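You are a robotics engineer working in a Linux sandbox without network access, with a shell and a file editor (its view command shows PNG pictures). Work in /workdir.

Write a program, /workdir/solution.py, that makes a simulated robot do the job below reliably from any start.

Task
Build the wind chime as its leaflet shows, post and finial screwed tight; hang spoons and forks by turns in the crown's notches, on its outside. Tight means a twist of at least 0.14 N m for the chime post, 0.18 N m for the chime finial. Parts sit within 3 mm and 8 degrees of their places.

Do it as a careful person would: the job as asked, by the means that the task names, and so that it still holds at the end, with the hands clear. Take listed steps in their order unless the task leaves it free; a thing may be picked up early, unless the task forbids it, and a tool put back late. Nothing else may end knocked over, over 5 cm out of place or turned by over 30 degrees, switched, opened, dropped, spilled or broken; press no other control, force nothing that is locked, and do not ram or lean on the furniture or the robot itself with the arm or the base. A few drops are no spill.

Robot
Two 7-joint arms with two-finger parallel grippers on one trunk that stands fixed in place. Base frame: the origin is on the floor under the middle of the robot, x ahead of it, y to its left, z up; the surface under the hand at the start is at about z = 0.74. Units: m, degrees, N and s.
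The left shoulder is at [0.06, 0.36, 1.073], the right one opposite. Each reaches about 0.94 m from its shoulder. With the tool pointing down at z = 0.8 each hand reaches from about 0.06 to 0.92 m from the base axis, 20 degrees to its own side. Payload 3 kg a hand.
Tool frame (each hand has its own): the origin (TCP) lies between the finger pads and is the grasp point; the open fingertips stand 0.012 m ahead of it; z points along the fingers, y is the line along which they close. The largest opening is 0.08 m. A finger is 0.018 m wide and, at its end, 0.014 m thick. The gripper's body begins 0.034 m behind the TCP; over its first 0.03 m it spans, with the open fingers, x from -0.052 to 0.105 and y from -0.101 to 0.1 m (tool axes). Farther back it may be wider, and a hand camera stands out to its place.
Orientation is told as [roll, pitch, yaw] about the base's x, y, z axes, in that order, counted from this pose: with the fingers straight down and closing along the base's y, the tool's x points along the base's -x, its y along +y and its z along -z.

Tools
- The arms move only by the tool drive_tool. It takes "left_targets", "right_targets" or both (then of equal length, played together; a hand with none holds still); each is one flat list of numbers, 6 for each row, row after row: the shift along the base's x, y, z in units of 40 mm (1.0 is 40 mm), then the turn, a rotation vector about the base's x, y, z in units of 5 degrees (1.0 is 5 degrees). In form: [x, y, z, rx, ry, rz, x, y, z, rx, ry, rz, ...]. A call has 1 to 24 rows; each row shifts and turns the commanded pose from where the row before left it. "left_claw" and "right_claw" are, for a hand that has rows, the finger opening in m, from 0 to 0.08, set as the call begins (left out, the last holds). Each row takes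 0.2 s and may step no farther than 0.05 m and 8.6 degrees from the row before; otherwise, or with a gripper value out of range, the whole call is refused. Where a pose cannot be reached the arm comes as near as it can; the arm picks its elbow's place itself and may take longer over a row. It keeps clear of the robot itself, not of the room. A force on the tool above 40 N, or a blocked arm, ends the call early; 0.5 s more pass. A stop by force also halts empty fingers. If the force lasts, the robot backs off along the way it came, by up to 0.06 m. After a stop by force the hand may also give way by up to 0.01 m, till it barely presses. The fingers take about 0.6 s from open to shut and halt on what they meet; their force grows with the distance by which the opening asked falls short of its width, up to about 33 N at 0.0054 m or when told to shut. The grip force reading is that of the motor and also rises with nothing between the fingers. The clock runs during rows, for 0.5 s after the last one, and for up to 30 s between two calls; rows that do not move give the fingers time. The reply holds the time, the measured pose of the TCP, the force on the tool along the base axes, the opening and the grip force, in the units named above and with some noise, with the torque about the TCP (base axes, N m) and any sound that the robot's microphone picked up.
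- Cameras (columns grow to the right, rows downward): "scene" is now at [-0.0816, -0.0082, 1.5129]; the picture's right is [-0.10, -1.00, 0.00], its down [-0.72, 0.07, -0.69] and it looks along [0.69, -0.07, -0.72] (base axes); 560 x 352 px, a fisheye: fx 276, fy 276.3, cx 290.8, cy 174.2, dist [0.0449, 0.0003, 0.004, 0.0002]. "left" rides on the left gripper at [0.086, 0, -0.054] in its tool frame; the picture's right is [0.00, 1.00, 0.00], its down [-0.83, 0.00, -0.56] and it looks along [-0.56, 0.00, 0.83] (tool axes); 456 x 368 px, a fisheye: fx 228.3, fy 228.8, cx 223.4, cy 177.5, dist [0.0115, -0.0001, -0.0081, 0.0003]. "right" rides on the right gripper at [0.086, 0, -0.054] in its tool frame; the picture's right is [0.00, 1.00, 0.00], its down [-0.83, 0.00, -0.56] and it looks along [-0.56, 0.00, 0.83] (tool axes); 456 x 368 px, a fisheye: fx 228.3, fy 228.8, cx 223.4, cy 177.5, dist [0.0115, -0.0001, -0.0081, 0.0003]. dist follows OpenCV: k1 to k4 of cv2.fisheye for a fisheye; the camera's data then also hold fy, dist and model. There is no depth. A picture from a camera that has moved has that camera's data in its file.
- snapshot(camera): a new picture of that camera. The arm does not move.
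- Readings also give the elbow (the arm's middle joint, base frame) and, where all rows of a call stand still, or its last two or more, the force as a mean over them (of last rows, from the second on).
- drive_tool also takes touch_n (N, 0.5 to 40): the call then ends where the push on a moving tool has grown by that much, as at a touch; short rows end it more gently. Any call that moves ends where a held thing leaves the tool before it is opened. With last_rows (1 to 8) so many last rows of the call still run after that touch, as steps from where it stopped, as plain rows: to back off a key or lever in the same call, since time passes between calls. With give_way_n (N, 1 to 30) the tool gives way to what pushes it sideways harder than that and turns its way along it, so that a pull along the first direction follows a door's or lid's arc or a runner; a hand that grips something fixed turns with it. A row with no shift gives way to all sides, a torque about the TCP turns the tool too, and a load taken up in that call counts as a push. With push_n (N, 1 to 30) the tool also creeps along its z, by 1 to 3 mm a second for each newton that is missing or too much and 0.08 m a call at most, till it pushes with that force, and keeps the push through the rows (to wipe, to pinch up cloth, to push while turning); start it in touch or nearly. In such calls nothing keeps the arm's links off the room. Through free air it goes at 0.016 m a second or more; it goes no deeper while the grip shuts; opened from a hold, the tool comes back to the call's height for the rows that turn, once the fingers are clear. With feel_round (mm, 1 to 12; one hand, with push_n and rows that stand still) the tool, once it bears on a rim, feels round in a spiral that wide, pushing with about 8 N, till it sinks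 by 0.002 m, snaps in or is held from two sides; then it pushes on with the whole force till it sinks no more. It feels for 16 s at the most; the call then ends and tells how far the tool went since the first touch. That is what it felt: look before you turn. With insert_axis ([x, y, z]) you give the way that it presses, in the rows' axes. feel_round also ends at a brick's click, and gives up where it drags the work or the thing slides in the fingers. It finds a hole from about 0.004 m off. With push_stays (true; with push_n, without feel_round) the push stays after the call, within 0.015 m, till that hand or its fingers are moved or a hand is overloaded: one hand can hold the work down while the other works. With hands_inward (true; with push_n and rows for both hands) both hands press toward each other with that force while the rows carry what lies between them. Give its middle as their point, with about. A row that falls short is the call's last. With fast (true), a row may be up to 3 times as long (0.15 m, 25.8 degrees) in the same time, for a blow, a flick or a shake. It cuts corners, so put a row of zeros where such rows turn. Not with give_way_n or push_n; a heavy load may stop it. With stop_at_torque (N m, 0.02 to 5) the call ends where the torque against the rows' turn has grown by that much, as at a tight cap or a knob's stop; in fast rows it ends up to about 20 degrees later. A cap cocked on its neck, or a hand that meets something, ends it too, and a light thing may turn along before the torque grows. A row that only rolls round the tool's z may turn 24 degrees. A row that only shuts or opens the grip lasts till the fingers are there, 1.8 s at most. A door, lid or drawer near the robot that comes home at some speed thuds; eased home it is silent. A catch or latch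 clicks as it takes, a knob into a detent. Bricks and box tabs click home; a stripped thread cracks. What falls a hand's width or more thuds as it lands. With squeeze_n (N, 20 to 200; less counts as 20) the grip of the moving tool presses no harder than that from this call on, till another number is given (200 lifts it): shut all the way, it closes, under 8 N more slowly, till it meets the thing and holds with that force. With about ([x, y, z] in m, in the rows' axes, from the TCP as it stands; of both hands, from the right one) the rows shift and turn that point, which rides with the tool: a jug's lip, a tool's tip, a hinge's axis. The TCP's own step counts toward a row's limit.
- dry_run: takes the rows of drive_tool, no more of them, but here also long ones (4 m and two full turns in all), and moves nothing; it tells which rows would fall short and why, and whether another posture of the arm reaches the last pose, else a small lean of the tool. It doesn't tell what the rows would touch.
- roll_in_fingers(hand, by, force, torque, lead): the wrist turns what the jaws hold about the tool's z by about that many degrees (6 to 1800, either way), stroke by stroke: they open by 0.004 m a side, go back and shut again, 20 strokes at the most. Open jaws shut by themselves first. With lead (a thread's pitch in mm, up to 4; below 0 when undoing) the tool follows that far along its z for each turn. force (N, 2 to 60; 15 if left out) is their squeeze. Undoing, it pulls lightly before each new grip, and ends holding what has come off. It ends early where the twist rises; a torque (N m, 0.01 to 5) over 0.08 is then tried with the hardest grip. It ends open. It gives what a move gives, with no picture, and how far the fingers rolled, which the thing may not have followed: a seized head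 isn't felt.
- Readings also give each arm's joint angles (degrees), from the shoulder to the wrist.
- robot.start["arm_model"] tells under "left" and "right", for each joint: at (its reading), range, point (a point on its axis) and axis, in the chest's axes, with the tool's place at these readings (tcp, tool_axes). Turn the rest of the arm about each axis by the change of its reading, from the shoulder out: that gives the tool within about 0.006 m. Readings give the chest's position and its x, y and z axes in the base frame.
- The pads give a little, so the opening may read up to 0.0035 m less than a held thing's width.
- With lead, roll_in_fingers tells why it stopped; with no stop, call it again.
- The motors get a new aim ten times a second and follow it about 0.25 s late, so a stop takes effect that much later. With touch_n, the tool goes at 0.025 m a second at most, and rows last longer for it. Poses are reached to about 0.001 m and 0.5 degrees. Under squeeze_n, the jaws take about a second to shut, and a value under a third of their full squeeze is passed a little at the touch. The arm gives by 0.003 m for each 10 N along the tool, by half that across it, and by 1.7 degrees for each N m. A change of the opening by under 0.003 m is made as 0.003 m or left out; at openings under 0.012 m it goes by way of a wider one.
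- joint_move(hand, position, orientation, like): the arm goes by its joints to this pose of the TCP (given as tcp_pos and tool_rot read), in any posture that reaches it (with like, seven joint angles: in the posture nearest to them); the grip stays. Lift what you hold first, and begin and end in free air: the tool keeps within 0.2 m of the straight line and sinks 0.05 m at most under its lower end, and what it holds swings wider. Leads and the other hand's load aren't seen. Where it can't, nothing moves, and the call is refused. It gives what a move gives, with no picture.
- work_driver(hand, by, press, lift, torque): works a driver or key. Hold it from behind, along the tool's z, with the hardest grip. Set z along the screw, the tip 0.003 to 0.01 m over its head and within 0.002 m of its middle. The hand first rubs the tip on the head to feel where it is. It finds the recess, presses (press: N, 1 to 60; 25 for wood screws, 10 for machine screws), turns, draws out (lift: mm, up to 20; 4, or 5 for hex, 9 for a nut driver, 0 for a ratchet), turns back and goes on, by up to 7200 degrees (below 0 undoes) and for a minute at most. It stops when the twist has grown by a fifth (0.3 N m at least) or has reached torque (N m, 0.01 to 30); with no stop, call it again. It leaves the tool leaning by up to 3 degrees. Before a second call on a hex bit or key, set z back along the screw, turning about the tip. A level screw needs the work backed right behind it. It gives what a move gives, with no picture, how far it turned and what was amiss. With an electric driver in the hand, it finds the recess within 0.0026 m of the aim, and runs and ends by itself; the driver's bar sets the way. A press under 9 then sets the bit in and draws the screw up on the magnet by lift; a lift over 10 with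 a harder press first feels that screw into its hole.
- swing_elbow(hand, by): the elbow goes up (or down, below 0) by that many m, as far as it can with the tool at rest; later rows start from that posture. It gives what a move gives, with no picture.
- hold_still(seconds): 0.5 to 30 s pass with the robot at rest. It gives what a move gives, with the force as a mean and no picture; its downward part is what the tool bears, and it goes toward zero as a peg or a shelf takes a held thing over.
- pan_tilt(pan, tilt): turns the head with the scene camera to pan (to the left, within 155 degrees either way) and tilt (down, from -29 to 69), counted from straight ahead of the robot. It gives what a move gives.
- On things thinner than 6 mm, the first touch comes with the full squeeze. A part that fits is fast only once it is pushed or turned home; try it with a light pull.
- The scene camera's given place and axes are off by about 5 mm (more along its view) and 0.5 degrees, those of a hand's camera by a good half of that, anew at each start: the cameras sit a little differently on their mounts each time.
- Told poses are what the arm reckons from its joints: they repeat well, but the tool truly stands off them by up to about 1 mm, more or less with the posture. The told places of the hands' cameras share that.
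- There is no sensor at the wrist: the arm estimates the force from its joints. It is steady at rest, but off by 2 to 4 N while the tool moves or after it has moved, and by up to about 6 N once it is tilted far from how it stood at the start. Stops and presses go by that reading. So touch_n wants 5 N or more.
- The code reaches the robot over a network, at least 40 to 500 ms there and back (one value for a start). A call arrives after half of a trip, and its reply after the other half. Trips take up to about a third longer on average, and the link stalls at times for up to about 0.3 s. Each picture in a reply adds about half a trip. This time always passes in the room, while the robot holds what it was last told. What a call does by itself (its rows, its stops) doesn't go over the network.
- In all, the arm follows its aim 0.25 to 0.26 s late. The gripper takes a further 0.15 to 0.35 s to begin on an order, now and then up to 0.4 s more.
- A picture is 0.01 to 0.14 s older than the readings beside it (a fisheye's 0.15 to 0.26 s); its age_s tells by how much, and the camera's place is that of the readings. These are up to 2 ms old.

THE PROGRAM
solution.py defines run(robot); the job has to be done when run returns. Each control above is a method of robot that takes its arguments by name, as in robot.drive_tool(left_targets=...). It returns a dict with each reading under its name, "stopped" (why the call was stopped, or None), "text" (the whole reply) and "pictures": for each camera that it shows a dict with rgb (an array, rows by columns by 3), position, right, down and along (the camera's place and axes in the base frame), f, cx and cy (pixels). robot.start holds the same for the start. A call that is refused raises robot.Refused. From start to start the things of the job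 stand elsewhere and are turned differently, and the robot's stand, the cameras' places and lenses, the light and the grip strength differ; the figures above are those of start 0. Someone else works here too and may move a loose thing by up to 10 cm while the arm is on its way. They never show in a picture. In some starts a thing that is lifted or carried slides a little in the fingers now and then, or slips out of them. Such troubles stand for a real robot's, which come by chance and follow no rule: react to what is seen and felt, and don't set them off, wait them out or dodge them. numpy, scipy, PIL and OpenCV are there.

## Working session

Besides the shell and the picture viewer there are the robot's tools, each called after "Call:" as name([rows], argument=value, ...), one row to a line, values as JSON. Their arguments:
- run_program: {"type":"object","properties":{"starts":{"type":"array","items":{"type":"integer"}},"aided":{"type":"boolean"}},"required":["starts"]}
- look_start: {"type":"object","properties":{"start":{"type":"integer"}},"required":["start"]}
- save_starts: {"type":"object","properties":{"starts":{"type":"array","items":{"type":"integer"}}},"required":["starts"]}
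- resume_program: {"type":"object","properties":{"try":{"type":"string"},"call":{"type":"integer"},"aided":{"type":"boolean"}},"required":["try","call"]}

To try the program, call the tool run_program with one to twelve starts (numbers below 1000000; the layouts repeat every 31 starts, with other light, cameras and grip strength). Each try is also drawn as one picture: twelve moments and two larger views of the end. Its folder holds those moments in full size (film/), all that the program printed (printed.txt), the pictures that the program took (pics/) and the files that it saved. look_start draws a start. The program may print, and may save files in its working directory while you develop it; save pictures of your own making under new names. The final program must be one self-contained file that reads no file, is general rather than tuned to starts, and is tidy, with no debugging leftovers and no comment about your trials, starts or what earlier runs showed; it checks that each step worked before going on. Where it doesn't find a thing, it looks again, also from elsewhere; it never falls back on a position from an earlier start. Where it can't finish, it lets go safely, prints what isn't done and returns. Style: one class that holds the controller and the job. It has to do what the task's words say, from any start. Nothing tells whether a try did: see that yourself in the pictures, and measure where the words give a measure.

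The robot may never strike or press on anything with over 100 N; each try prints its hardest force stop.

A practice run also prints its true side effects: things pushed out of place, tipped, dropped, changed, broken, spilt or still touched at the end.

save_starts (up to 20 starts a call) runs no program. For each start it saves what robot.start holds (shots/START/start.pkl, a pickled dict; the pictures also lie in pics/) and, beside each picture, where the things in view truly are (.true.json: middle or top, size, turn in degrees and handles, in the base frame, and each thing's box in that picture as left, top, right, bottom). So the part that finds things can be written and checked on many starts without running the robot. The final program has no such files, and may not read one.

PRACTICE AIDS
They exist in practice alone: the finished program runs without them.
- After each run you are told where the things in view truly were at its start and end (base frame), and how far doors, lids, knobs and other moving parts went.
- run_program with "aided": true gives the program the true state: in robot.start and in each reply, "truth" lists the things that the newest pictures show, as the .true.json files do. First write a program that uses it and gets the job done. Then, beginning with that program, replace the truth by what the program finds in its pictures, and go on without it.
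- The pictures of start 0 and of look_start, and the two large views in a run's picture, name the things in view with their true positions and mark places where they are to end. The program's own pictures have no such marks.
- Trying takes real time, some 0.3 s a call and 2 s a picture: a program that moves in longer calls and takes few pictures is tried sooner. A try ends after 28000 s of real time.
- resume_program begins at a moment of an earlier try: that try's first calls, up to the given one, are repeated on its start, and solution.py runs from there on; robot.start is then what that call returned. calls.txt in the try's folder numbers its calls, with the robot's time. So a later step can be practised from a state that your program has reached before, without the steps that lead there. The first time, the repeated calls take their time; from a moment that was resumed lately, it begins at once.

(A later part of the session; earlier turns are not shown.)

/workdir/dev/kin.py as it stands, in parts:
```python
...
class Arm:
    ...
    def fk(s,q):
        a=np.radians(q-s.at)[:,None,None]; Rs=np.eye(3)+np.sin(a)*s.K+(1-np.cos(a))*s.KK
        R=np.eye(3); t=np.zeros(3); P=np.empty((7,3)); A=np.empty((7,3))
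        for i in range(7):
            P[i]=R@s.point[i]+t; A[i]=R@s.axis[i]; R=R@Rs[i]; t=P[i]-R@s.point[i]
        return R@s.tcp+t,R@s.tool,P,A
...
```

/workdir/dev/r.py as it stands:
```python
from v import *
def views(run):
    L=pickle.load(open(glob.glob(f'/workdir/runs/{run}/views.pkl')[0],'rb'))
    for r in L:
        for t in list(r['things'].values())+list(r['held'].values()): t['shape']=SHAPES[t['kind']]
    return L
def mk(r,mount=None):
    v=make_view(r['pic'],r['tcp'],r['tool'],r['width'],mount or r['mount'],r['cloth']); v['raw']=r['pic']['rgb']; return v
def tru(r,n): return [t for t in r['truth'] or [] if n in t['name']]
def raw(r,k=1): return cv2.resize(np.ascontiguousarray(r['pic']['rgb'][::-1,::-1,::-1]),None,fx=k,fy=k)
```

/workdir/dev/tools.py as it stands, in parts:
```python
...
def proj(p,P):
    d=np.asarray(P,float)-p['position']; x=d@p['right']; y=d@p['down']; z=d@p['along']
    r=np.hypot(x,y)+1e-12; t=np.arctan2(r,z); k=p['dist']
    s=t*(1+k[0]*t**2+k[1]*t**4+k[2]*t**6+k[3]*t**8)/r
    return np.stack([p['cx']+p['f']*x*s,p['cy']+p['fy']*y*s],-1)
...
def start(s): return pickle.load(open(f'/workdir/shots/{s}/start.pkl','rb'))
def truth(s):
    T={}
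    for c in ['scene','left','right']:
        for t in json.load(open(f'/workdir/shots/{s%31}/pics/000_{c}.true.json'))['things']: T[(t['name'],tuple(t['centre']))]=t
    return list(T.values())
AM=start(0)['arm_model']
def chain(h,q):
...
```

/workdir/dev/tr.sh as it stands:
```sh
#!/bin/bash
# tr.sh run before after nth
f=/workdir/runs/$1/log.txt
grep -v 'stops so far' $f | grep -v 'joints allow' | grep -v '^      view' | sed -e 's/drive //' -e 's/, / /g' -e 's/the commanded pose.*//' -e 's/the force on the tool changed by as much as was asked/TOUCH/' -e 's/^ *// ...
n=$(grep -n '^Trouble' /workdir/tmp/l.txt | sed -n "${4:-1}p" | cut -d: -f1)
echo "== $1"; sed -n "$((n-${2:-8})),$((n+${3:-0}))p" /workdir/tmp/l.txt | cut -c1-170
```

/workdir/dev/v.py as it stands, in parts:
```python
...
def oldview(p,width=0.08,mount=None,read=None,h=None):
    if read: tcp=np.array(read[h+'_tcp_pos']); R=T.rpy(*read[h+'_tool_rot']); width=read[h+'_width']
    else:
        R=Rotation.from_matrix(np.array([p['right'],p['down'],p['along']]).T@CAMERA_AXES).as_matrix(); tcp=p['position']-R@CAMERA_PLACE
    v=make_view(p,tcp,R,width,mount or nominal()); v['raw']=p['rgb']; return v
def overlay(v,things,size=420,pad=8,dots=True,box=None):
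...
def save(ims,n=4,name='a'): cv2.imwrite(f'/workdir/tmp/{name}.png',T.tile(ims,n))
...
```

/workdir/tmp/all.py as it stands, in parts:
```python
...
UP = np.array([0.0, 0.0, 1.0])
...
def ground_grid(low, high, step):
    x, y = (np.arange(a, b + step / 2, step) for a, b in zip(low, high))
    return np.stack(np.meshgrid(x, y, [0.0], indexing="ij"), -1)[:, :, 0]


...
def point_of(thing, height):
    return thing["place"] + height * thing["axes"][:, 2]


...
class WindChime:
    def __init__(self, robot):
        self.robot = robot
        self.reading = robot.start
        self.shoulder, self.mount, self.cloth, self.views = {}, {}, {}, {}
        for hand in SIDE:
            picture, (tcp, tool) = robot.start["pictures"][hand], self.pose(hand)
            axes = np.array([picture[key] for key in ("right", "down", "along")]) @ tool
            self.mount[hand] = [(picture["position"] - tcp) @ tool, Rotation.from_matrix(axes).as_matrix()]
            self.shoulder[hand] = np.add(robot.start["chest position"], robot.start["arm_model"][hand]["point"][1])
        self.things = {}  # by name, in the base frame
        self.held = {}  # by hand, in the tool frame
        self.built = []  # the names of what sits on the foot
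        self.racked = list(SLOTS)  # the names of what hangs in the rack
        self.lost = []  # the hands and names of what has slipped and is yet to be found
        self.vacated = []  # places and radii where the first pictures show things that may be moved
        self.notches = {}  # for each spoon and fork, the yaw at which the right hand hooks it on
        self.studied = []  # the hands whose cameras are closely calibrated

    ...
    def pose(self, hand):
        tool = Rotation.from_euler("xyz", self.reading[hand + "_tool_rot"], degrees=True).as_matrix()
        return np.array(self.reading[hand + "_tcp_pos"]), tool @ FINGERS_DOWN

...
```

View /workdir/tmp/a.png

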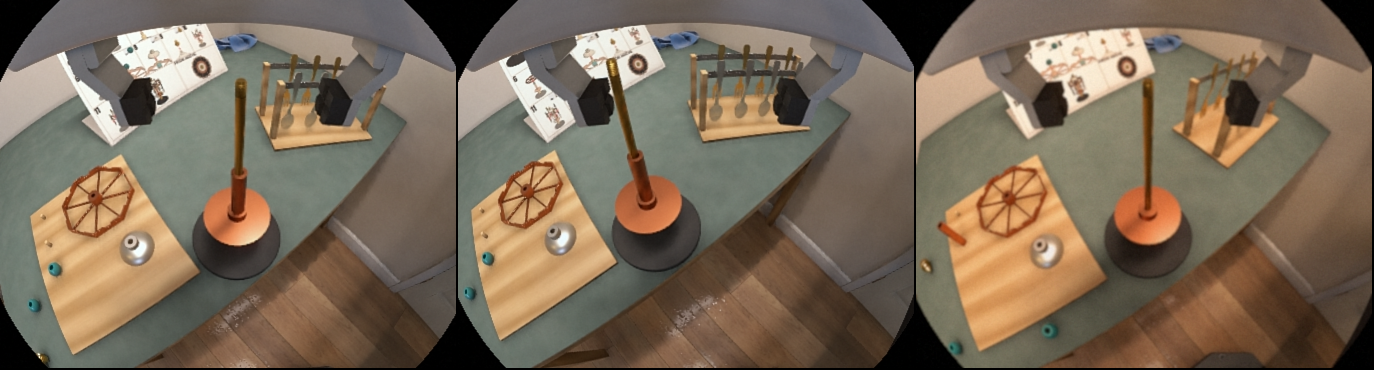

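```bash
cd /workdir && cat > dev/lg.sh <<'E'
#!/bin/bash
# lg.sh run from_pattern to_pattern [tail]
grep -v 'stops so far\|joints allow\|hardest press' /workdir/runs/$1/log.txt | sed -e 's/drive //' -e 's/, / /g' -e 's/the commanded pose.*//' -e 's/the force on the tool changed by as much as was asked/TOUCH/' -e 's/^ *//' -e 's/\[ */[/g' -e 's/  */ /g' | awk -v a="$2" -v b="$3" '$0~a{f=1} f{print; if($0~b && n++>=0) exit}' | tail -${4:-200} | cut -c1-${5:-150}
E
chmod +x dev/lg.sh; dev/lg.sh 027_start6 'fit_post' '^Trouble' | grep -v '^#.*check'
```

```text
#104 fit_post
#104 thread post 0.034 0
#104 take_part post 0.034
#104 make_room post . [0.6008 -0.0843 0.7404]
#104 grasp left post .
#104 close_in left post .
.105 l t172 [0.8451 0.2139 1.049] [-0.2 -7.7 -10.3] F [1.2 0.8 -2.1] Tz -0.06 w 0.08 0.1 q 8 48 5 50 -4 73 2
.106 l t173 [0.8446 0.2149 1.0379] [0.4 -8.2 -10.8] F [2.8 1.4 -0.1] Tz 0.02 w 0.08 0.2 q 8 48 5 54 -4 70 1
view 28
close post [0.8437 0.2142 0.7473] [0.004 0.001 1. ] 0.63
.108 l t174 [0.8446 0.215 0.9938] [0.0 -8.2 -10.2] F [1.0 0.4 -0.6] Tz 0.05 w 0.0238 0.0 q 8 48 5 59 -4 64 2
view 29
close post [0.8436 0.2143 0.7473] [0.006 -0. 1. ] 0.6
.110 l t177 [0.8455 0.2139 0.9626] [-0.1 -7.8 -10.5] F [1.7 1.5 0.3] Tz 0.0 w 0.0238 0.2 q 8 50 5 60 -4 62 2
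view 30
close post [0.8438 0.2143 0.7472] [0.007 -0. 1. ] 0.62
.112 l t178 [0.8456 0.2139 0.963] [-0.1 -7.8 -10.5] F [1.7 1.4 0.2] Tz 0.0 w 0.0238 0.1 q 8 50 5 60 -4 62 2
.113 l t179 [0.8456 0.2151 0.9637] [-0.1 -7.8 -10.5] F [1.5 1.9 -0.7] Tz -0.05 w 0.0238 0.1 q 8 50 5 60 -4 62 2
.114 l t180 [0.8455 0.2139 0.9627] [-0.1 -7.8 -10.5] F [1.9 2.2 -0.5] Tz 0.02 w 0.0238 0.1 q 8 50 5 60 -4 62 2
.115 l t181 [0.8445 0.2141 0.9627] [-0.1 -7.8 -10.5] F [1.8 1.9 -0.1] Tz 0.04 w 0.0238 0.1 q 8 50 5 61 -4 62 2
.116 l t183 [0.8458 0.2144 0.9634] [0.1 -8.2 -10.6] F [3.7 1.1 -0.7] Tz 0.02 w 0.0078 38.5 q 8 50 5 61 -4 61 2
.117 l t184 [0.8448 0.2143 0.9926] [-0.1 -7.7 -10.5] F [1.9 0.7 -3.2] Tz 0.0 w 0.0074 39.4 q 8 49 5 58 -4 65 2
view 31
held [32.6 -0. 212.84] [32.46 1.41 212.89] [-0.149 0. -0.989] [-0.151 -0.004 -0.988] 0.27
#118 sight_tip -39.41 0.034 0
.119 l t185 [0.8449 0.2143 1.0159] [-0.1 -7.8 -10.5] F [1.3 0.3 -2.1] Tz -0.08 w 0.0074 39.4 q 8 48 5 56 -4 68 1
.120 l t188 [0.6363 -0.0431 1.0145] [0.0 -8.7 -39.7] F [1.8 0.4 -2.8] Tz -0.05 w 0.0078 39.0 q 22 26 15 94 -8 52 0
view 32
.122 l t189 [0.5654 -0.1261 1.0149] [0.2 -8.6 -39.5] F [0.6 0.1 -3.0] Tz 0.05 w 0.0078 38.8 q 30 26 17 94 -10 52 11
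view 33
tip [0.5989 -0.0832 0.7403] 0.7
view 34
held [32.46 0. 212.9 ] [30.66 -0.81 213.27] [-0.151 -0. -0.989] [-0.147 0.005 -0.989] 0.3
.125 l t191 [0.5986 -0.0825 1.0097] [0.1 -8.4 -39.0] F [2.3 1.8 -2.2] Tz 0.06 w 0.0078 39.1 q 26 26 16 96 -9 52 6
#125 peck [0.5989 -0.0832 0.7743] (-39.41,8.426) -0.003 0.006 0.0007
.126 l t192 [0.5978 -0.0827 0.993] [0.1 -8.4 -39.5] F [2.0 0.9 -2.3] Tz 0.08 w 0.0078 39.4 q 26 26 16 97 -9 50 6
.127 l t195 [0.5981 -0.0826 0.984] [0.1 -8.4 -39.5] F [1.7 0.0 -2.7] Tz 0.07 w 0.0078 39.2 q 26 27 16 97 -10 48 6
peck -0.003 0 0 [-0.2 0.3 -5.8] [1.7 0.0 -2.7] False
#127 release left
.128 l t197 [0.5981 -0.0827 0.984] [0.1 -8.4 -39.5] F [1.2 0.3 -1.0] Tz 0.02 w 0.0218 0.1 q 26 27 16 97 -10 48 6
.129 l t199 [0.5976 -0.0824 1.0242] [0.1 -8.4 -39.5] F [2.3 0.5 0.4] Tz -0.15 w 0.0218 0.0 q 26 25 16 95 -9 53 5
#129 straddle 0.243
.130 l t200 [0.5978 -0.0823 1.0284] [0.1 -8.4 -39.5] F [1.9 1.6 -0.3] Tz -0.13 w 0.0449 0.0 q 25 24 16 95 -8 54 5
.131 l t201 [0.5997 -0.0832 1.0284] [-0.3 0.1 -39.4] F [0.3 1.7 0.3] Tz -0.04 w 0.0449 0.0 q 27 30 16 84 -8 68 4
.132 l t204 [0.5996 -0.0831 0.9829] [0.0 -0.2 -39.4] F [1.2 1.2 -0.1] Tz 0.02 w 0.0449 0.0 q 27 32 16 88 -9 62 5
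.133 l t205 [0.5998 -0.0831 0.984] [0.0 -0.2 -39.4] F [1.2 0.6 -0.3] Tz -0.01 w 0.0449 0.1 q 27 32 16 88 -9 62 5
.134 l t206 [0.5989 -0.0832 0.9828] [0.0 -0.2 -39.4] F [1.0 0.9 -1.1] Tz 0.0 w 0.0449 0.0 q 27 32 16 88 -9 61 5
.135 l t206 [0.5989 -0.0831 0.9828] [0.0 -0.2 -39.4] F [1.1 0.9 -1.1] Tz 0.0 w 0.0449 0.0 q 27 32 16 88 -9 62 5
#135 roll post 1150
.136 roll_ l t210 [0.5994 -0.0831 0.9832] [0.0 -0.2 -39.4] F [1.5 0.8 -0.5] Tz -0.01 w 0.0 30.0 q 27 32 16 88 -9 62 5
>> 136 fingers rolled: 0.0
>> 136 strokes: 0
>> 136 stopped: the jaws are shut and hold nothing
Trouble: the post has fallen off
```

```bash
cd /workdir/dev; python - <<'E'
from r import *
L=views('027_start6')
for i in range(28,37):
    r=L[i]; print(i,r['stage'][-30:],r['tcp'],[ (t['name'][6:],t['centre'],t['tilt']) for t in r['truth'] if 'post' in t['name'] or 'foot' in t['name']])
ims=[]
for i in (31,34):
    r=L[i]; v=mk(r); h=r['held']['left']; t=dict(h,place=r['tcp']+r['tool']@h['place'],axes=r['tool']@h['axes'])
    ims.append(overlay(v,[t],size=460)); ims.append(overlay(v,[t],size=460,box=(point_of(t,0.03),40)))
save(ims,4)
E
grep -h -A1 '  tip' ../runs/027_start*/log.txt >/dev/null; for s in 1 2 3 4 6 7 8 10 11 12 13; do lg.sh 2>/dev/null; ./lg.sh 027_start$s 'fit_post' 'roll post' | grep '^held\|^peck' | tr '\n' ' ' | sed -e 's/held//g' | cut -c1-330; echo; done
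```

```text
28 p left post/close_in left post [0.8446 0.2149 1.0379] [('foot', [0.601, -0.084, 0.757], 0), ('post', [0.845, 0.215, 0.864], 0)]
29 p left post/close_in left post [0.8446 0.215  0.9938] [('foot', [0.601, -0.084, 0.757], 0), ('post', [0.845, 0.215, 0.864], 0)]
30 p left post/close_in left post [0.8455 0.2139 0.9626] [('foot', [0.601, -0.084, 0.757], 0), ('post', [0.845, 0.215, 0.864], 0)]
31 take_part post/check_held left [0.8448 0.2143 0.9926] [('foot', [0.601, -0.084, 0.757], 0), ('post', [0.859, 0.214, 0.895], 8)]
32 fit_post/thread post/sight_tip [ 0.6363 -0.0431  1.0145] [('foot', [0.601, -0.084, 0.757], 0), ('post', [0.649, -0.052, 0.916], 9)]
33 fit_post/thread post/sight_tip [ 0.5654 -0.1261  1.0149] [('foot', [0.601, -0.084, 0.757], 0), ('post', [0.579, -0.134, 0.917], 9)]
34 post/sight_tip/check_held left [ 0.5654 -0.1261  1.0149] [('foot', [0.601, -0.084, 0.757], 0), ('post', [0.579, -0.134, 0.917], 9)]
35 ver/find_lost/search left post [ 0.5146 -0.0911  1.0007] [('foot', [0.601, -0.084, 0.757], 0), ('post', [0.799, -0.15, 0.749], 92)]
36 ver/find_lost/search left post [0.59   0.0012 1.0007] [('foot', [0.601, -0.084, 0.757], 0), ('post', [0.799, -0.15, 0.749], 92)]
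 [32.55 -0. 212.74] [33.16 -0.71 212.8 ] [-0.15 0. -0.989] [-0.158 0.003 -0.987] 0.57  [33.16 -0. 212.81] [33.1 -0.18 213.03] [-0.158 0. -0.987] [-0.165 0.001 -0.986] 0.59 peck -0.003 0 0 [0.4 0.2 -5.4] [-0.9 -1.3 -0.7] False 

 [87.89 -0. 195.98] [87.91 -0.56 195.84] [-0.41 0. -0.912] [-0.425 0.003 -0.905] 0.67  [87.91 -0. 195.85] [88.08 -0.23 195.64] [-0.425 0. -0.905] [-0.429 0.001 -0.903] 0.63 peck -0.003 0 0 [0.4 -0.5 -5.5] [-0.7 1.3 -1.2] False 

 [59.91 -0. 206.53] [60.19 -0.17 206.52] [-0.28 0. -0.96] [-0.306 0.001 -0.952] 0.68  [60.19 -0. 206.52] [60.21 0.35 206.56] [-0.306 0. -0.952] [-0.31 -0.001 -0.951] 0.71 peck -0.003 0 0 [0.5 -0.8 -6. ] [0.4 -1.8 -3.4] False 

 [88.24 0. 196.08] [88.99 -0.2 195.78] [-0.412 -0. -0.911] [-0.431 -0. -0.902] 0.64  [88.99 0. 195.78] [89.27 -0.06 195.64] [-0.431 -0. -0.902] [-0.436 -0.002 -0.9 ] 0.64 peck -0.003 0 0 [-0.2 0.2 -5.5] [-0.3 0.6 -2.2] False 

 [32.6 -0. 212.84] [32.46 1.41 212.89] [-0.149 0. -0.989] [-0.151 -0.004 -0.988] 0.27  [32.46 0. 212.9 ] [30.66 -0.81 213.27] [-0.151 -0. -0.989] [-0.147 0.005 -0.989] 0.3 peck -0.003 0 0 [-0.2 0.3 -5.8] [1.7 0.0 -2.7] False 

 [29.49 -0. 212.39] [30.1 -0.43 212.46] [-0.139 0. -0.99 ] [-0.146 0.001 -0.989] 0.64  [30.1 -0. 212.46] [30.31 -0.07 212.62] [-0.146 0. -0.989] [-0.151 -0. -0.989] 0.68 peck -0.003 0 0 [1. -0.5 -5.9] [-0.3 -0.7 -1.1] False 

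 [33.5 0. 212.55] [33.09 -0.05 212.72] [-0.155 -0. -0.988] [-0.15 -0. -0.989] 0.6  [33.09 0. 212.72] [32.83 0.59 212.94] [-0.15 -0. -0.989] [-0.156 -0.004 -0.988] 0.61 peck -0.003 0 0 [0.3 0. -6.4] [-1.7 1.4 1.2] False 

 [88.41 -0. 195.97] [88.73 -0.55 195.77] [-0.412 0. -0.911] [-0.428 0.004 -0.904] 0.72  [88.73 -0. 195.77] [88.75 -0.36 195.74] [-0.428 0. -0.904] [-0.433 0.003 -0.901] 0.72 peck -0.003 0 0 [0.7 0.1 -5.6] [1.8 -1.7 -3.1] False 

 [30.87 -0. 212.7 ] [31.03 -0.17 212.76] [-0.144 0. -0.99 ] [-0.145 0. -0.989] 0.65  [31.03 -0. 212.76] [30.97 -0.06 212.89] [-0.145 0. -0.989] [-0.152 0. -0.988] 0.67 peck -0.003 0 0 [0.3 0.2 -6.4] [1.0 -0.8 -0.8] False 

 [32.35 -0. 212.79] [32.14 -0.01 212.85] [-0.148 0. -0.989] [-0.152 -0. -0.988] 0.62  [32.14 0. 212.85] [31.6 -0.15 213.05] [-0.152 -0. -0.988] [-0.156 0.001 -0.988] 0.63 peck -0.003 0 0 [0.4 0.2 -6. ] [-0.3 -0.7 -0.5] False 

 [30.26 -0. 213.34] [29.87 0.14 213.45] [-0.143 0. -0.99 ] [-0.146 -0.001 -0.989] 0.66  [29.87 0. 213.45] [30.18 -0.44 213.51] [-0.146 -0. -0.989] [-0.15 0.002 -0.989] 0.7 peck -0.003 0 0 [-0.2 -0.3 -6. ] [-1.2 1.0 -2.5] False 
```

View /workdir/tmp/a.png

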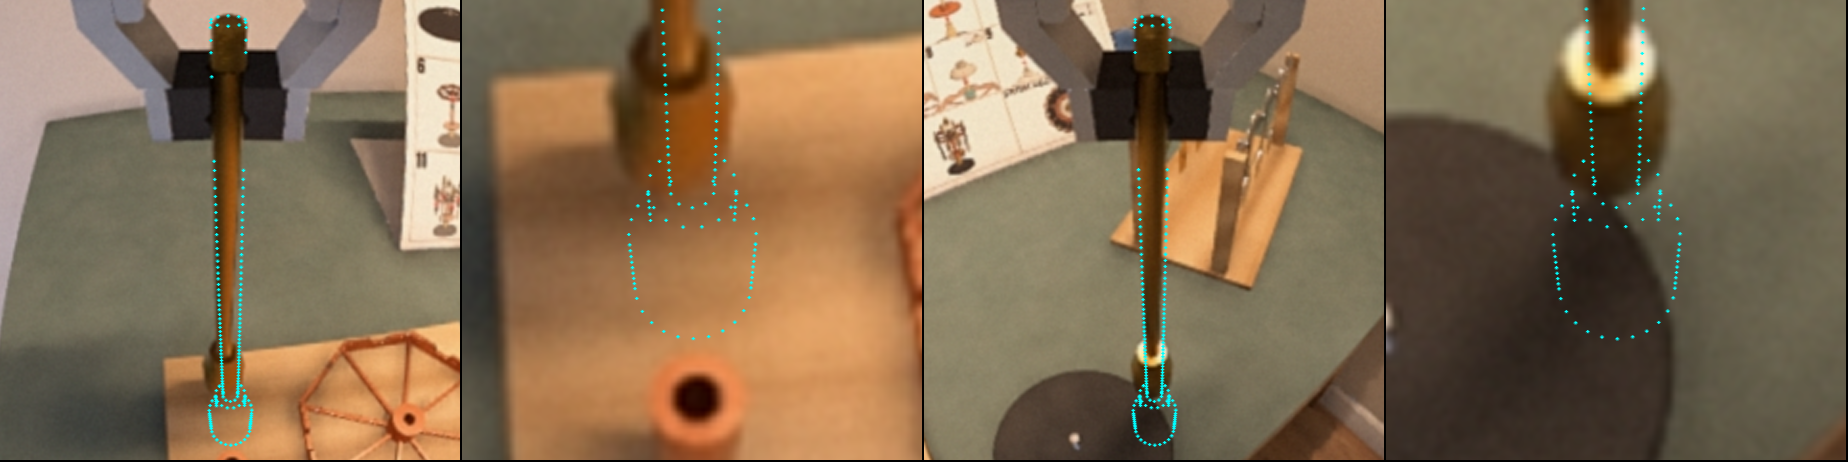

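```bash
cd /workdir && dev/lg.sh 027_start9 'place_foot' '^Trouble' 400 170 | grep -v '^view' | grep '^#\|^spot\|^chime\|>>\|Trouble\|mount' | cut -c1-170 | head -40;  dev/tr.sh 027_start9 7 0 1; echo; dev/tr.sh 027_start12 12 0 1; dev/tr.sh 027_start12 9 0 2
```

```text
#36 place_foot
spot [0.632 -0.028 0.74 ] 0.025 0.6613180853416911
#36 clear_way [0.632 -0.028 0.74]
#36 make_room finial . [0.632 -0.028 0.74]
#36 study_finial
#43 lay_aside finial [0.632 -0.028 0.74]
#43 grasp left finial .
#43 close_in left finial .
#43 study_finial
#43 park left
#57 put_down [0.632 -0.028 0.74]
#61 release left
#63 park left
#67 slide_foot [0.632 -0.028 0.74]
#67 study_foot right
#81 calibrate right (foot)
mount right [83.1 2.45 -51.39] [0.66] [0.7115 -0.0953 0.74 ]
#81 grasp right foot .
#81 close_in right foot .
>> 95 stopped in row 4 (right hand): the force on the tool passed its limit at 40 N (the readings are from after the stop); 
Trouble: the right hand met something
== 027_start9
.90 r t165 [0.7119 -0.0954 0.777] [0.1 0.3 42.1] F [0.1 -0.9 -0.8] Tz -0.01 w 0.0239 0.0 q 1 55 26 86 -30 47 -4
.91 r t166 [0.7114 -0.0942 0.7757] [0.1 0.3 42.1] F [1.2 -1.8 -0.7] Tz -0.02 w 0.0239 0.0 q 1 55 26 86 -30 47 -4
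.92 r t167 [0.712 -0.0954 0.777] [0.1 0.3 42.1] F [0.7 -0.4 -2.1] Tz -0.04 w 0.0239 0.0 q 1 55 26 86 -30 47 -4
.93 r t169 [0.711 -0.0952 0.7761] [0.1 0.3 42.1] F [1.6 -0.8 -2.1] Tz -0.05 w 0.0239 0.0 q 1 55 26 86 -30 47 -4
.94 r t171 [0.7111 -0.0954 0.7762] [0.1 0.3 42.2] F [2.6 -1.4 -2.4] Tz 0.06 w 0.0072 30.1 q 1 55 26 86 -30 47 -4
.95 r t172 [0.6912 -0.0803 0.7741] [0.1 0.4 42.1] F [-6.7 -1.6 0.0] Tz -0.11 w 0.0072 29.7 q 2 53 26 90 -30 45 -1
>> 95 stopped in row 4 (right hand): the force on the tool passed its limit at 40 N (the readings are from after the stop); 
Trouble: the right hand met something

== 027_start12
cand rack [ 0.595 -0.19   0.74 ] 0.18 0.25 [0. 0. 1.]
cand rack [ 0.925 -0.325  0.74 ] 0.13 0.21 [0. 0. 1.]
.29 r t44 [0.4804 -0.4199 1.0406] [-0.1 0.2 0.0] F [-1.0 0.7 -0.1] Tz 0.13 w 0.0799 0.0 q 4 -19 -11 144 -5 56 -4
.30 r t46 [0.6609 -0.3998 1.0393] [0.3 -0.1 59.8] F [-2.1 3.0 -0.6] Tz 0.0 w 0.0799 0.0 q 8 11 -12 109 3 60 -66
.32 r t51 [0.6598 -0.1215 1.0396] [-0.1 0.0 -59.9] F [-0.8 0.1 0.0] Tz 0.02 w 0.0799 0.0 q 34 19 -14 98 5 63 78
#33 calibrate right (foot,rack)
mount right [ 90.99   0.5  -49.45] [0.62 0.46] [0.706  0.0366 0.7402]
#33 park right
.34 r t53 [0.6601 -0.1212 1.0501] [0.1 0.0 -60.3] F [-1.4 1.9 0.4] Tz -0.08 w 0.0799 0.0 q 34 18 -15 98 5 64 79
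.35 r t56 [0.4802 -0.3669 1.0465] [0.0 0.0 -14.1] F [0.0 1.3 -0.4] Tz 0.08 w 0.0799 0.0 q 26 -23 -26 144 -11 57 22
>> 35 the right forearm leant on something up to 25 N
>> 35 stopped in row 10 (right hand): the arm was blocked; 
Trouble: the right hand met something
== 027_start12
#35 recover
#35 park left
#35 park right
.36 r t57 [0.4807 -0.3656 1.0502] [-0.1 0.1 -14.2] F [-0.4 0.7 1.3] Tz -0.02 w 0.0799 0.1 q 26 -23 -25 144 -11 58 22
>> 36 the right forearm leant on something up to 20 N
.37 r t58 [0.4789 -0.368 1.0494] [-0.1 0.1 -14.0] F [-1.6 1.3 0.2] Tz -0.06 w 0.0799 0.1 q 19 -22 -20 144 -9 58 20
>> 37 the right forearm leant on something up to 32 N
>> 37 hardest press of base trunk or arm so far: 32 N
>> 37 stopped in row 2 (right hand): the arm was blocked; 
Trouble: the right hand met something
```

View /workdir/runs/027_start9/film.png

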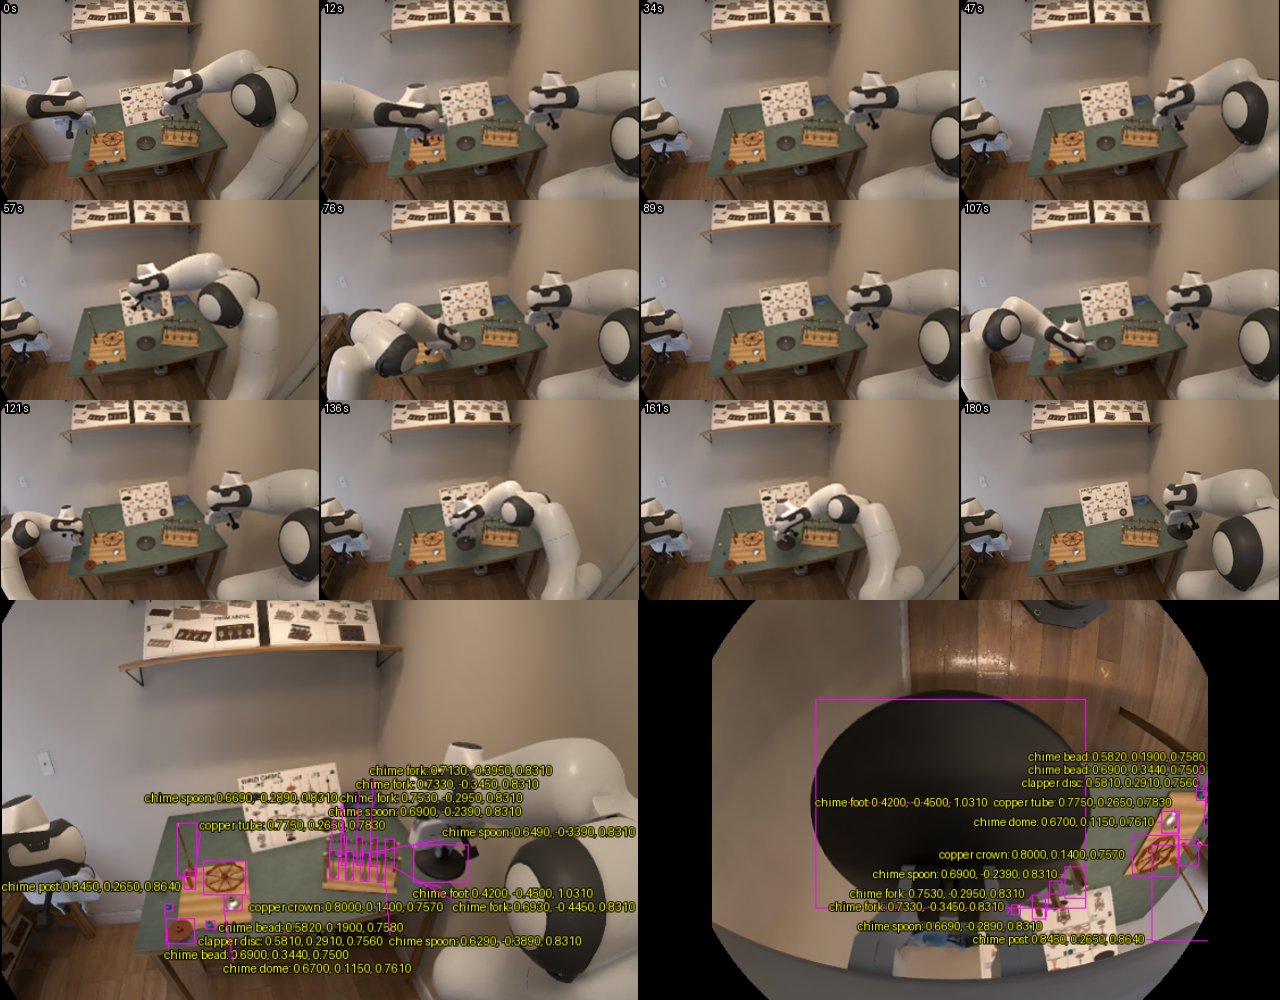

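View /workdir/runs/027_start12/film.png

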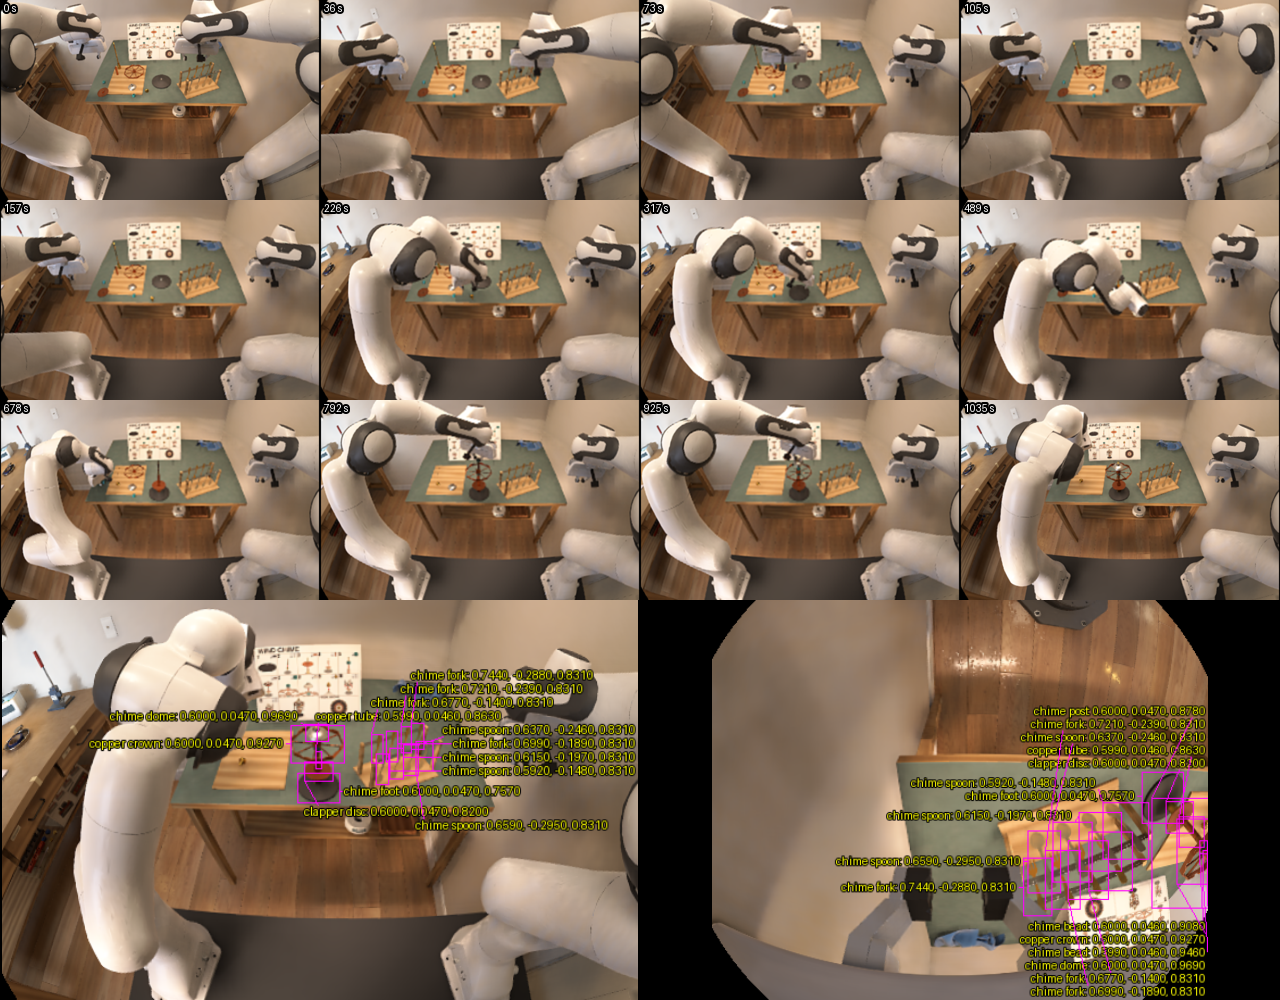

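```bash
cd /workdir && cat dev/kin.py | head -30; dev/lg.sh 027_start12 'survey' 'place_foot' | grep '^\.[0-9]* [a-z_]* *r\|^\.[0-9]* r' | cut -c1-130 | tail -22; ls runs/027_start12/pics | head -5
```

```text
def skew(a): return np.array([[0,-a[2],a[1]],[a[2],0,-a[0]],[-a[1],a[0],0]])
class Arm:
    def __init__(s,m,chest):
        s.at=np.array(m['at']); s.lo,s.hi=np.array(m['range']).T
        s.point=np.array(m['point'])+chest; s.axis=np.array(m['axis']); s.axis/=np.linalg.norm(s.axis,axis=1)[:,None]
        s.tcp=np.array(m['tcp'])+chest; s.tool=Rot.from_matrix(np.array(m['tool_axes']).T).as_matrix()
        s.K=np.array([skew(a) for a in s.axis]); s.KK=s.K@s.K
    def fk(s,q):
        a=np.radians(q-s.at)[:,None,None]; Rs=np.eye(3)+np.sin(a)*s.K+(1-np.cos(a))*s.KK
        R=np.eye(3); t=np.zeros(3); P=np.empty((7,3)); A=np.empty((7,3))
        for i in range(7):
            P[i]=R@s.point[i]+t; A[i]=R@s.axis[i]; R=R@Rs[i]; t=P[i]-R@s.point[i]
        return R@s.tcp+t,R@s.tool,P,A
    def ik(s,p,R,q,margin=6):
        q=np.array(q,float)
        for _ in range(60):
            a,B,P,A=s.fk(q); e=np.r_[p-a,0.3*cv2.Rodrigues(R@B.T)[0][:,0]]
            if e@e<1e-7: return q
            J=np.vstack([np.cross(A,a-P).T,0.3*A.T])
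            g=J.T@e; J[:,((q<=s.lo+margin)&(g<0))|((q>=s.hi-margin)&(g>0))]=0
            d=np.degrees(J.T@np.linalg.solve(J@J.T+2e-4*np.eye(6),e))
            q=np.clip(q+d*min(1,15/np.abs(d).max()),s.lo+margin,s.hi-margin)
        return None
def aim(az,tilt,flip=False):
    R=rpy(0,-tilt,az)
    return R@np.diag([-1.,-1,1]) if flip else R
.29 r t44 [0.4804 -0.4199 1.0406] [-0.1 0.2 0.0] F [-1.0 0.7 -0.1] Tz 0.13 w 0.0799 0.0 q 4 -19 -11 144 -5 56 -4
.30 r t46 [0.6609 -0.3998 1.0393] [0.3 -0.1 59.8] F [-2.1 3.0 -0.6] Tz 0.0 w 0.0799 0.0 q 8 11 -12 109 3 60 -66
.32 r t51 [0.6598 -0.1215 1.0396] [-0.1 0.0 -59.9] F [-0.8 0.1 0.0] Tz 0.02 w 0.0799 0.0 q 34 19 -14 98 5 63 78
.34 r t53 [0.6601 -0.1212 1.0501] [0.1 0.0 -60.3] F [-1.4 1.9 0.4] Tz -0.08 w 0.0799 0.0 q 34 18 -15 98 5 64 79
.35 r t56 [0.4802 -0.3669 1.0465] [0.0 0.0 -14.1] F [0.0 1.3 -0.4] Tz 0.08 w 0.0799 0.0 q 26 -23 -26 144 -11 57 22
.36 r t57 [0.4807 -0.3656 1.0502] [-0.1 0.1 -14.2] F [-0.4 0.7 1.3] Tz -0.02 w 0.0799 0.1 q 26 -23 -25 144 -11 58 22
.37 r t58 [0.4789 -0.368 1.0494] [-0.1 0.1 -14.0] F [-1.6 1.3 0.2] Tz -0.06 w 0.0799 0.1 q 19 -22 -20 144 -9 58 20
.38 r t60 [0.42 -0.4497 1.0502] [-0.1 0.0 0.2] F [0.2 4.1 -0.8] Tz -0.07 w 0.0799 0.1 q 14 -34 -26 151 -17 60 0
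.39 joint r t62 [0.42 -0.4496 1.0496] [-0.1 0.0 0.1] F [0.3 2.2 -0.2] Tz 0.18 w 0.0799 0.0 q -13 -30 -1 152 0 58 -14
.41 r t64 [0.4199 -0.4494 1.0803] [-0.1 -0.1 0.1] F [-1.2 0.3 0.5] Tz 0.02 w 0.0799 0.0 q -13 -32 -1 148 0 64 -14
.42 r t65 [0.4206 -0.4496 1.0509] [-0.3 0.1 -0.1] F [1.1 6.2 4.2] Tz 0.28 w 0.0799 0.1 q -13 -30 -1 152 -1 59 -13
.59 r t92 [0.4803 -0.2004 1.0498] [0.4 -0.2 -0.2] F [-2.1 1.9 0.4] Tz -0.11 w 0.0799 0.0 q 0 -17 20 139 7 56 15
.60 r t94 [0.4797 -0.2 0.9999] [0.1 0.3 0.1] F [-1.5 1.1 -1.5] Tz 0.09 w 0.0799 0.0 q 0 -12 21 142 6 49 16
.62 r t95 [0.4802 -0.2002 1.0406] [0.1 0.3 0.1] F [-0.7 1.0 1.2] Tz 0.07 w 0.0799 0.1 q 0 -16 20 139 7 56 16
.63 r t98 [0.6399 -0.3602 1.0397] [0.0 24.6 0.1] F [-1.1 2.5 0.2] Tz 0.06 w 0.0799 0.2 q -8 23 10 89 -3 93 2
.65 r t100 [0.4793 -0.4196 1.0397] [0.0 0.1 -0.2] F [-1.6 0.0 -1.2] Tz 0.24 w 0.0799 0.0 q -16 -19 8 144 3 55 -10
.66 r t101 [0.4798 -0.4208 0.9999] [0.0 0.2 -0.2] F [-1.6 2.5 0.4] Tz 0.13 w 0.0799 0.1 q -16 -16 8 147 3 49 -10
.68 r t102 [0.48 -0.4206 1.0401] [0.0 0.2 -0.1] F [-1.2 -0.1 -0.7] Tz 0.09 w 0.0799 0.0 q -16 -19 7 144 3 56 -10
.69 r t105 [0.6599 -0.3993 1.0395] [-0.3 0.0 60.1] F [-3.5 2.9 0.6] Tz -0.01 w 0.0799 0.1 q -11 11 8 110 -2 60 -63
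.71 r t110 [0.6604 -0.1208 1.0397] [0.1 0.1 -59.9] F [-1.4 1.6 2.0] Tz 0.02 w 0.0799 0.0 q 16 18 7 98 -2 63 83
.73 r t112 [0.6603 -0.121 1.0498] [0.2 0.1 -59.8] F [-0.9 1.1 1.0] Tz -0.1 w 0.0799 0.1 q 16 18 7 98 -2 64 83
.74 r t115 [0.4198 -0.4494 1.0507] [-0.1 -0.3 0.0] F [-2.5 3.3 0.6] Tz 0.16 w 0.0799 0.1 q 1 -31 -14 152 -8 59 -7
000_left.json
000_left.png
000_right.json
000_right.png
000_scene.json
```

```bash
cd /workdir/dev; sed -n 1,70p tools.py | grep -n 'def ' ; ls ../shots | tr '\n' ' '; python - <<'E'
from v import *
exec(open('kin.py').read().replace('Rot.','Rotation.'))
st=T.start(12)
A=Arm(st['arm_model']['right'],np.array(st['chest position']))
for q in ([26,-23,-26,144,-11,57,22],[19,-22,-20,144,-9,58,20],[14,-34,-26,151,-17,60,0],[-13,-30,-1,152,-1,59,-13],[1,-31,-14,152,-8,59,-7],[0,-16,20,139,7,56,16]):
    p,R,P,_=A.fk(np.array(q,float)); print(q,p.round(3),P[3].round(3),P[4].round(3),P[5].round(3))
ims=[]
for s in (12,9,0,3,21,25):
    ims.append(cv2.resize(T.start(s)['pictures']['scene']['rgb'][...,::-1].copy(),None,fx=1,fy=1))
save(ims,3)
E
```

```text
5:def rpy(r=0,p=0,y=0): return Rot.from_euler('xyz',[r,p,y],degrees=True).as_matrix()@R0
6:def to_rpy(R): return Rot.from_matrix(R@R0).as_euler('xyz',degrees=True)
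7:def rays(p,uv):
13:def proj(p,P):
18:def tri(obs):
23:def onz(p,uv,z):
25:def warp(p,o,ex,ey,w,h,res):
31:def view(p,c,size,res,grid=0.01,vertical=False):
37:def ticks(im,res,grid):
43:def top(p,c,size,res,grid=0.01):
45:def tile(ims,n):
50:def shots(run): return pickle.load(open(glob.glob(f'/workdir/runs/{run}*/shots.pkl')[0],'rb'))
51:def start(s): return pickle.load(open(f'/workdir/shots/{s}/start.pkl','rb'))
52:def truth(s):
58:def chain(h,q):
66:def ik(h,p,R,q0=None,w=0.002):
68:    def f(q):
0 1 10 11 12 13 14 15 16 17 18 19 2 20 21 22 23 24 25 26 27 28 29 3 30 4 5 6 7 8 9 [26, -23, -26, 144, -11, 57, 22] [ 0.481 -0.367  1.048] [ 0.026 -0.417  1.393] [ 0.392 -0.381  1.254] [ 0.392 -0.381  1.254]
[19, -22, -20, 144, -9, 58, 20] [ 0.476 -0.374  1.047] [ 0.025 -0.402  1.395] [ 0.392 -0.381  1.255] [ 0.392 -0.381  1.255]
[14, -34, -26, 151, -17, 60, 0] [ 0.424 -0.448  1.056] [-0.043 -0.423  1.376] [ 0.332 -0.446  1.261] [ 0.332 -0.446  1.261]
[-13, -30, -1, 152, -1, 59, -13] [ 0.416 -0.45   1.046] [-0.025 -0.342  1.388] [ 0.334 -0.429  1.254] [ 0.334 -0.429  1.254]
[1, -31, -14, 152, -8, 59, -7] [ 0.418 -0.446  1.046] [-0.034 -0.382  1.385] [ 0.333 -0.436  1.254] [ 0.333 -0.436  1.254]
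[0, -16, 20, 139, 7, 56, 16] [ 0.482 -0.199  1.046] [ 0.048 -0.332  1.398] [ 0.396 -0.224  1.253] [ 0.396 -0.224  1.253]
```

View /workdir/tmp/a.png

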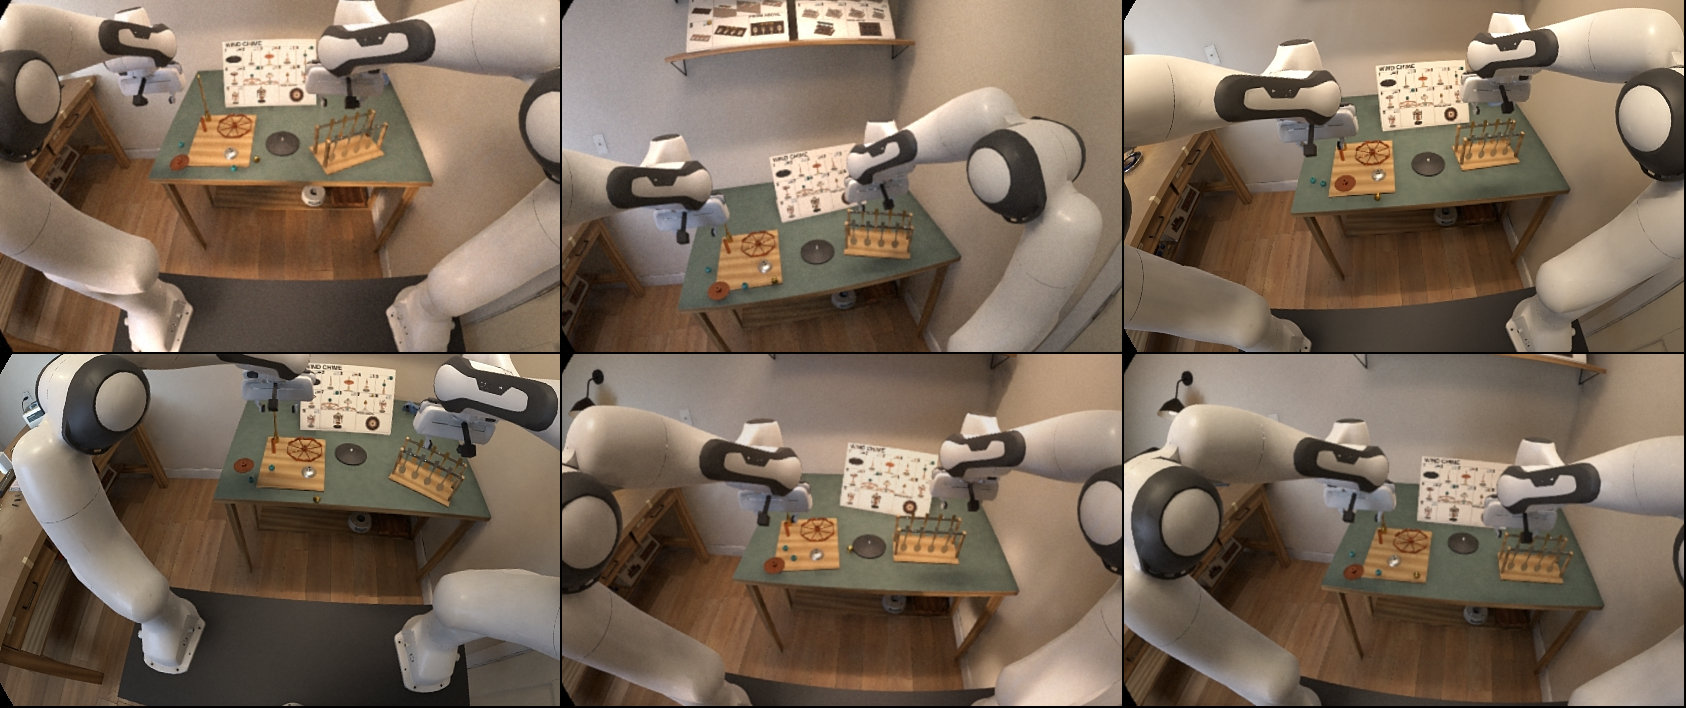

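```bash
cd /workdir/dev; sed -n 50,57p tools.py; python - <<'E'
from v import *
for s in range(31):
    st=T.start(s); p=st['pictures']['scene']
    g=ground_grid((0.45,-0.9),(0.75,0.8),0.004)+0.74*UP
    uv=T.proj(p,g.reshape(-1,3)).reshape(g.shape[0],g.shape[1],2).astype(np.float32)
    im=cv2.remap(p['rgb'],uv[...,0],uv[...,1],cv2.INTER_LINEAR).astype(float)+4
    u=np.log(im[...,0]/im[...,1]); m=ndimage.binary_opening((u<0.04)&(np.log(im[...,2]/im[...,1])<-0.05),iterations=2)
    lab,n=ndimage.label(m); m=lab==np.argmax(np.bincount(lab.ravel())[1:])+1
    P=g[m]; tr=T.truth(s)
    def f(n):
        t=[v for k,v in tr.items() if n in k] if isinstance(tr,dict) else [t for t in tr if n in t['name']]
        return t[0] if t else None
    po=f('post'); rk=f('stand')
    print(s,'front %.2f right %.2f left %.2f'%(P[:,0].min(),P[:,1].min(),P[:,1].max()),'post',po and po['centre'][:2],'rack',rk and (rk['centre'][:2],rk['yaw']), 'rtcp y %.2f'%st['right_tcp_pos'][1])
E
```

```text
def shots(run): return pickle.load(open(glob.glob(f'/workdir/runs/{run}*/shots.pkl')[0],'rb'))
def start(s): return pickle.load(open(f'/workdir/shots/{s}/start.pkl','rb'))
def truth(s):
    T={}
    for c in ['scene','left','right']:
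        for t in json.load(open(f'/workdir/shots/{s%31}/pics/000_{c}.true.json'))['things']: T[(t['name'],tuple(t['centre']))]=t
    return list(T.values())
AM=start(0)['arm_model']
0 front 0.51 right -0.69 left 0.38 post [0.845, 0.215] rack None rtcp y -0.29
1 front 0.53 right -0.64 left 0.44 post [0.845, 0.265] rack None rtcp y -0.22
2 front 0.57 right -0.58 left 0.50 post [0.895, 0.315] rack None rtcp y -0.28
3 front 0.54 right -0.76 left -0.04 post [0.842, 0.149] rack None rtcp y -0.34
4 front 0.57 right -0.58 left 0.32 post [0.894, 0.325] rack None rtcp y -0.26
5 front 0.53 right -0.58 left 0.52 post [0.839, 0.355] rack None rtcp y -0.30
6 front 0.54 right -0.69 left 0.41 post [0.845, 0.215] rack None rtcp y -0.30
7 front 0.52 right -0.64 left 0.44 post [0.845, 0.265] rack None rtcp y -0.23
8 front 0.52 right -0.58 left 0.50 post [0.845, 0.315] rack None rtcp y -0.18
9 front 0.52 right -0.64 left 0.44 post [0.845, 0.265] rack None rtcp y -0.29
10 front 0.57 right -0.73 left 0.35 post [0.895, 0.165] rack None rtcp y -0.38
11 front 0.52 right -0.66 left 0.42 post [0.845, 0.215] rack None rtcp y -0.60
12 front 0.53 right -0.09 left 0.56 post [0.845, 0.365] rack None rtcp y -0.13
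13 front 0.52 right -0.53 left 0.42 post [0.845, 0.365] rack None rtcp y -0.23
14 front 0.59 right -0.59 left 0.50 post [0.89, 0.324] rack None rtcp y -0.29
15 front 0.52 right -0.60 left 0.50 post [0.841, 0.309] rack None rtcp y -0.17
16 front 0.57 right 0.30 left 0.34 post [0.845, 0.265] rack None rtcp y -0.26
17 front 0.53 right 0.19 left 0.39 post [0.845, 0.215] rack None rtcp y -0.26
18 front 0.53 right 0.17 left 0.55 post [0.845, 0.365] rack None rtcp y -0.22
19 front 0.58 right -0.65 left 0.43 post [0.895, 0.265] rack None rtcp y -0.29
20 front 0.52 right -0.64 left 0.11 post [0.845, 0.265] rack None rtcp y -0.26
21 front 0.52 right -0.58 left 0.50 post [0.836, 0.341] rack None rtcp y -0.27
22 front 0.52 right -0.63 left 0.46 post [0.843, 0.262] rack None rtcp y -0.28
23 front 0.53 right -0.74 left 0.35 post [0.845, 0.165] rack None rtcp y -0.36
24 front 0.58 right -0.64 left 0.45 post [0.895, 0.265] rack None rtcp y -0.21
25 front 0.51 right -0.64 left 0.45 post [0.845, 0.265] rack None rtcp y -0.20
26 front 0.54 right -0.70 left 0.09 post [0.845, 0.215] rack None rtcp y -0.36
27 front 0.52 right -0.65 left 0.46 post [0.845, 0.265] rack None rtcp y -0.28
28 front 0.60 right 0.14 left 0.16 post [0.841, 0.279] rack None rtcp y -0.31
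29 front 0.53 right -0.72 left 0.37 post [0.845, 0.165] rack None rtcp y -0.60
30 front 0.52 right -0.63 left 0.45 post [0.845, 0.265] rack None rtcp y -0.27
```

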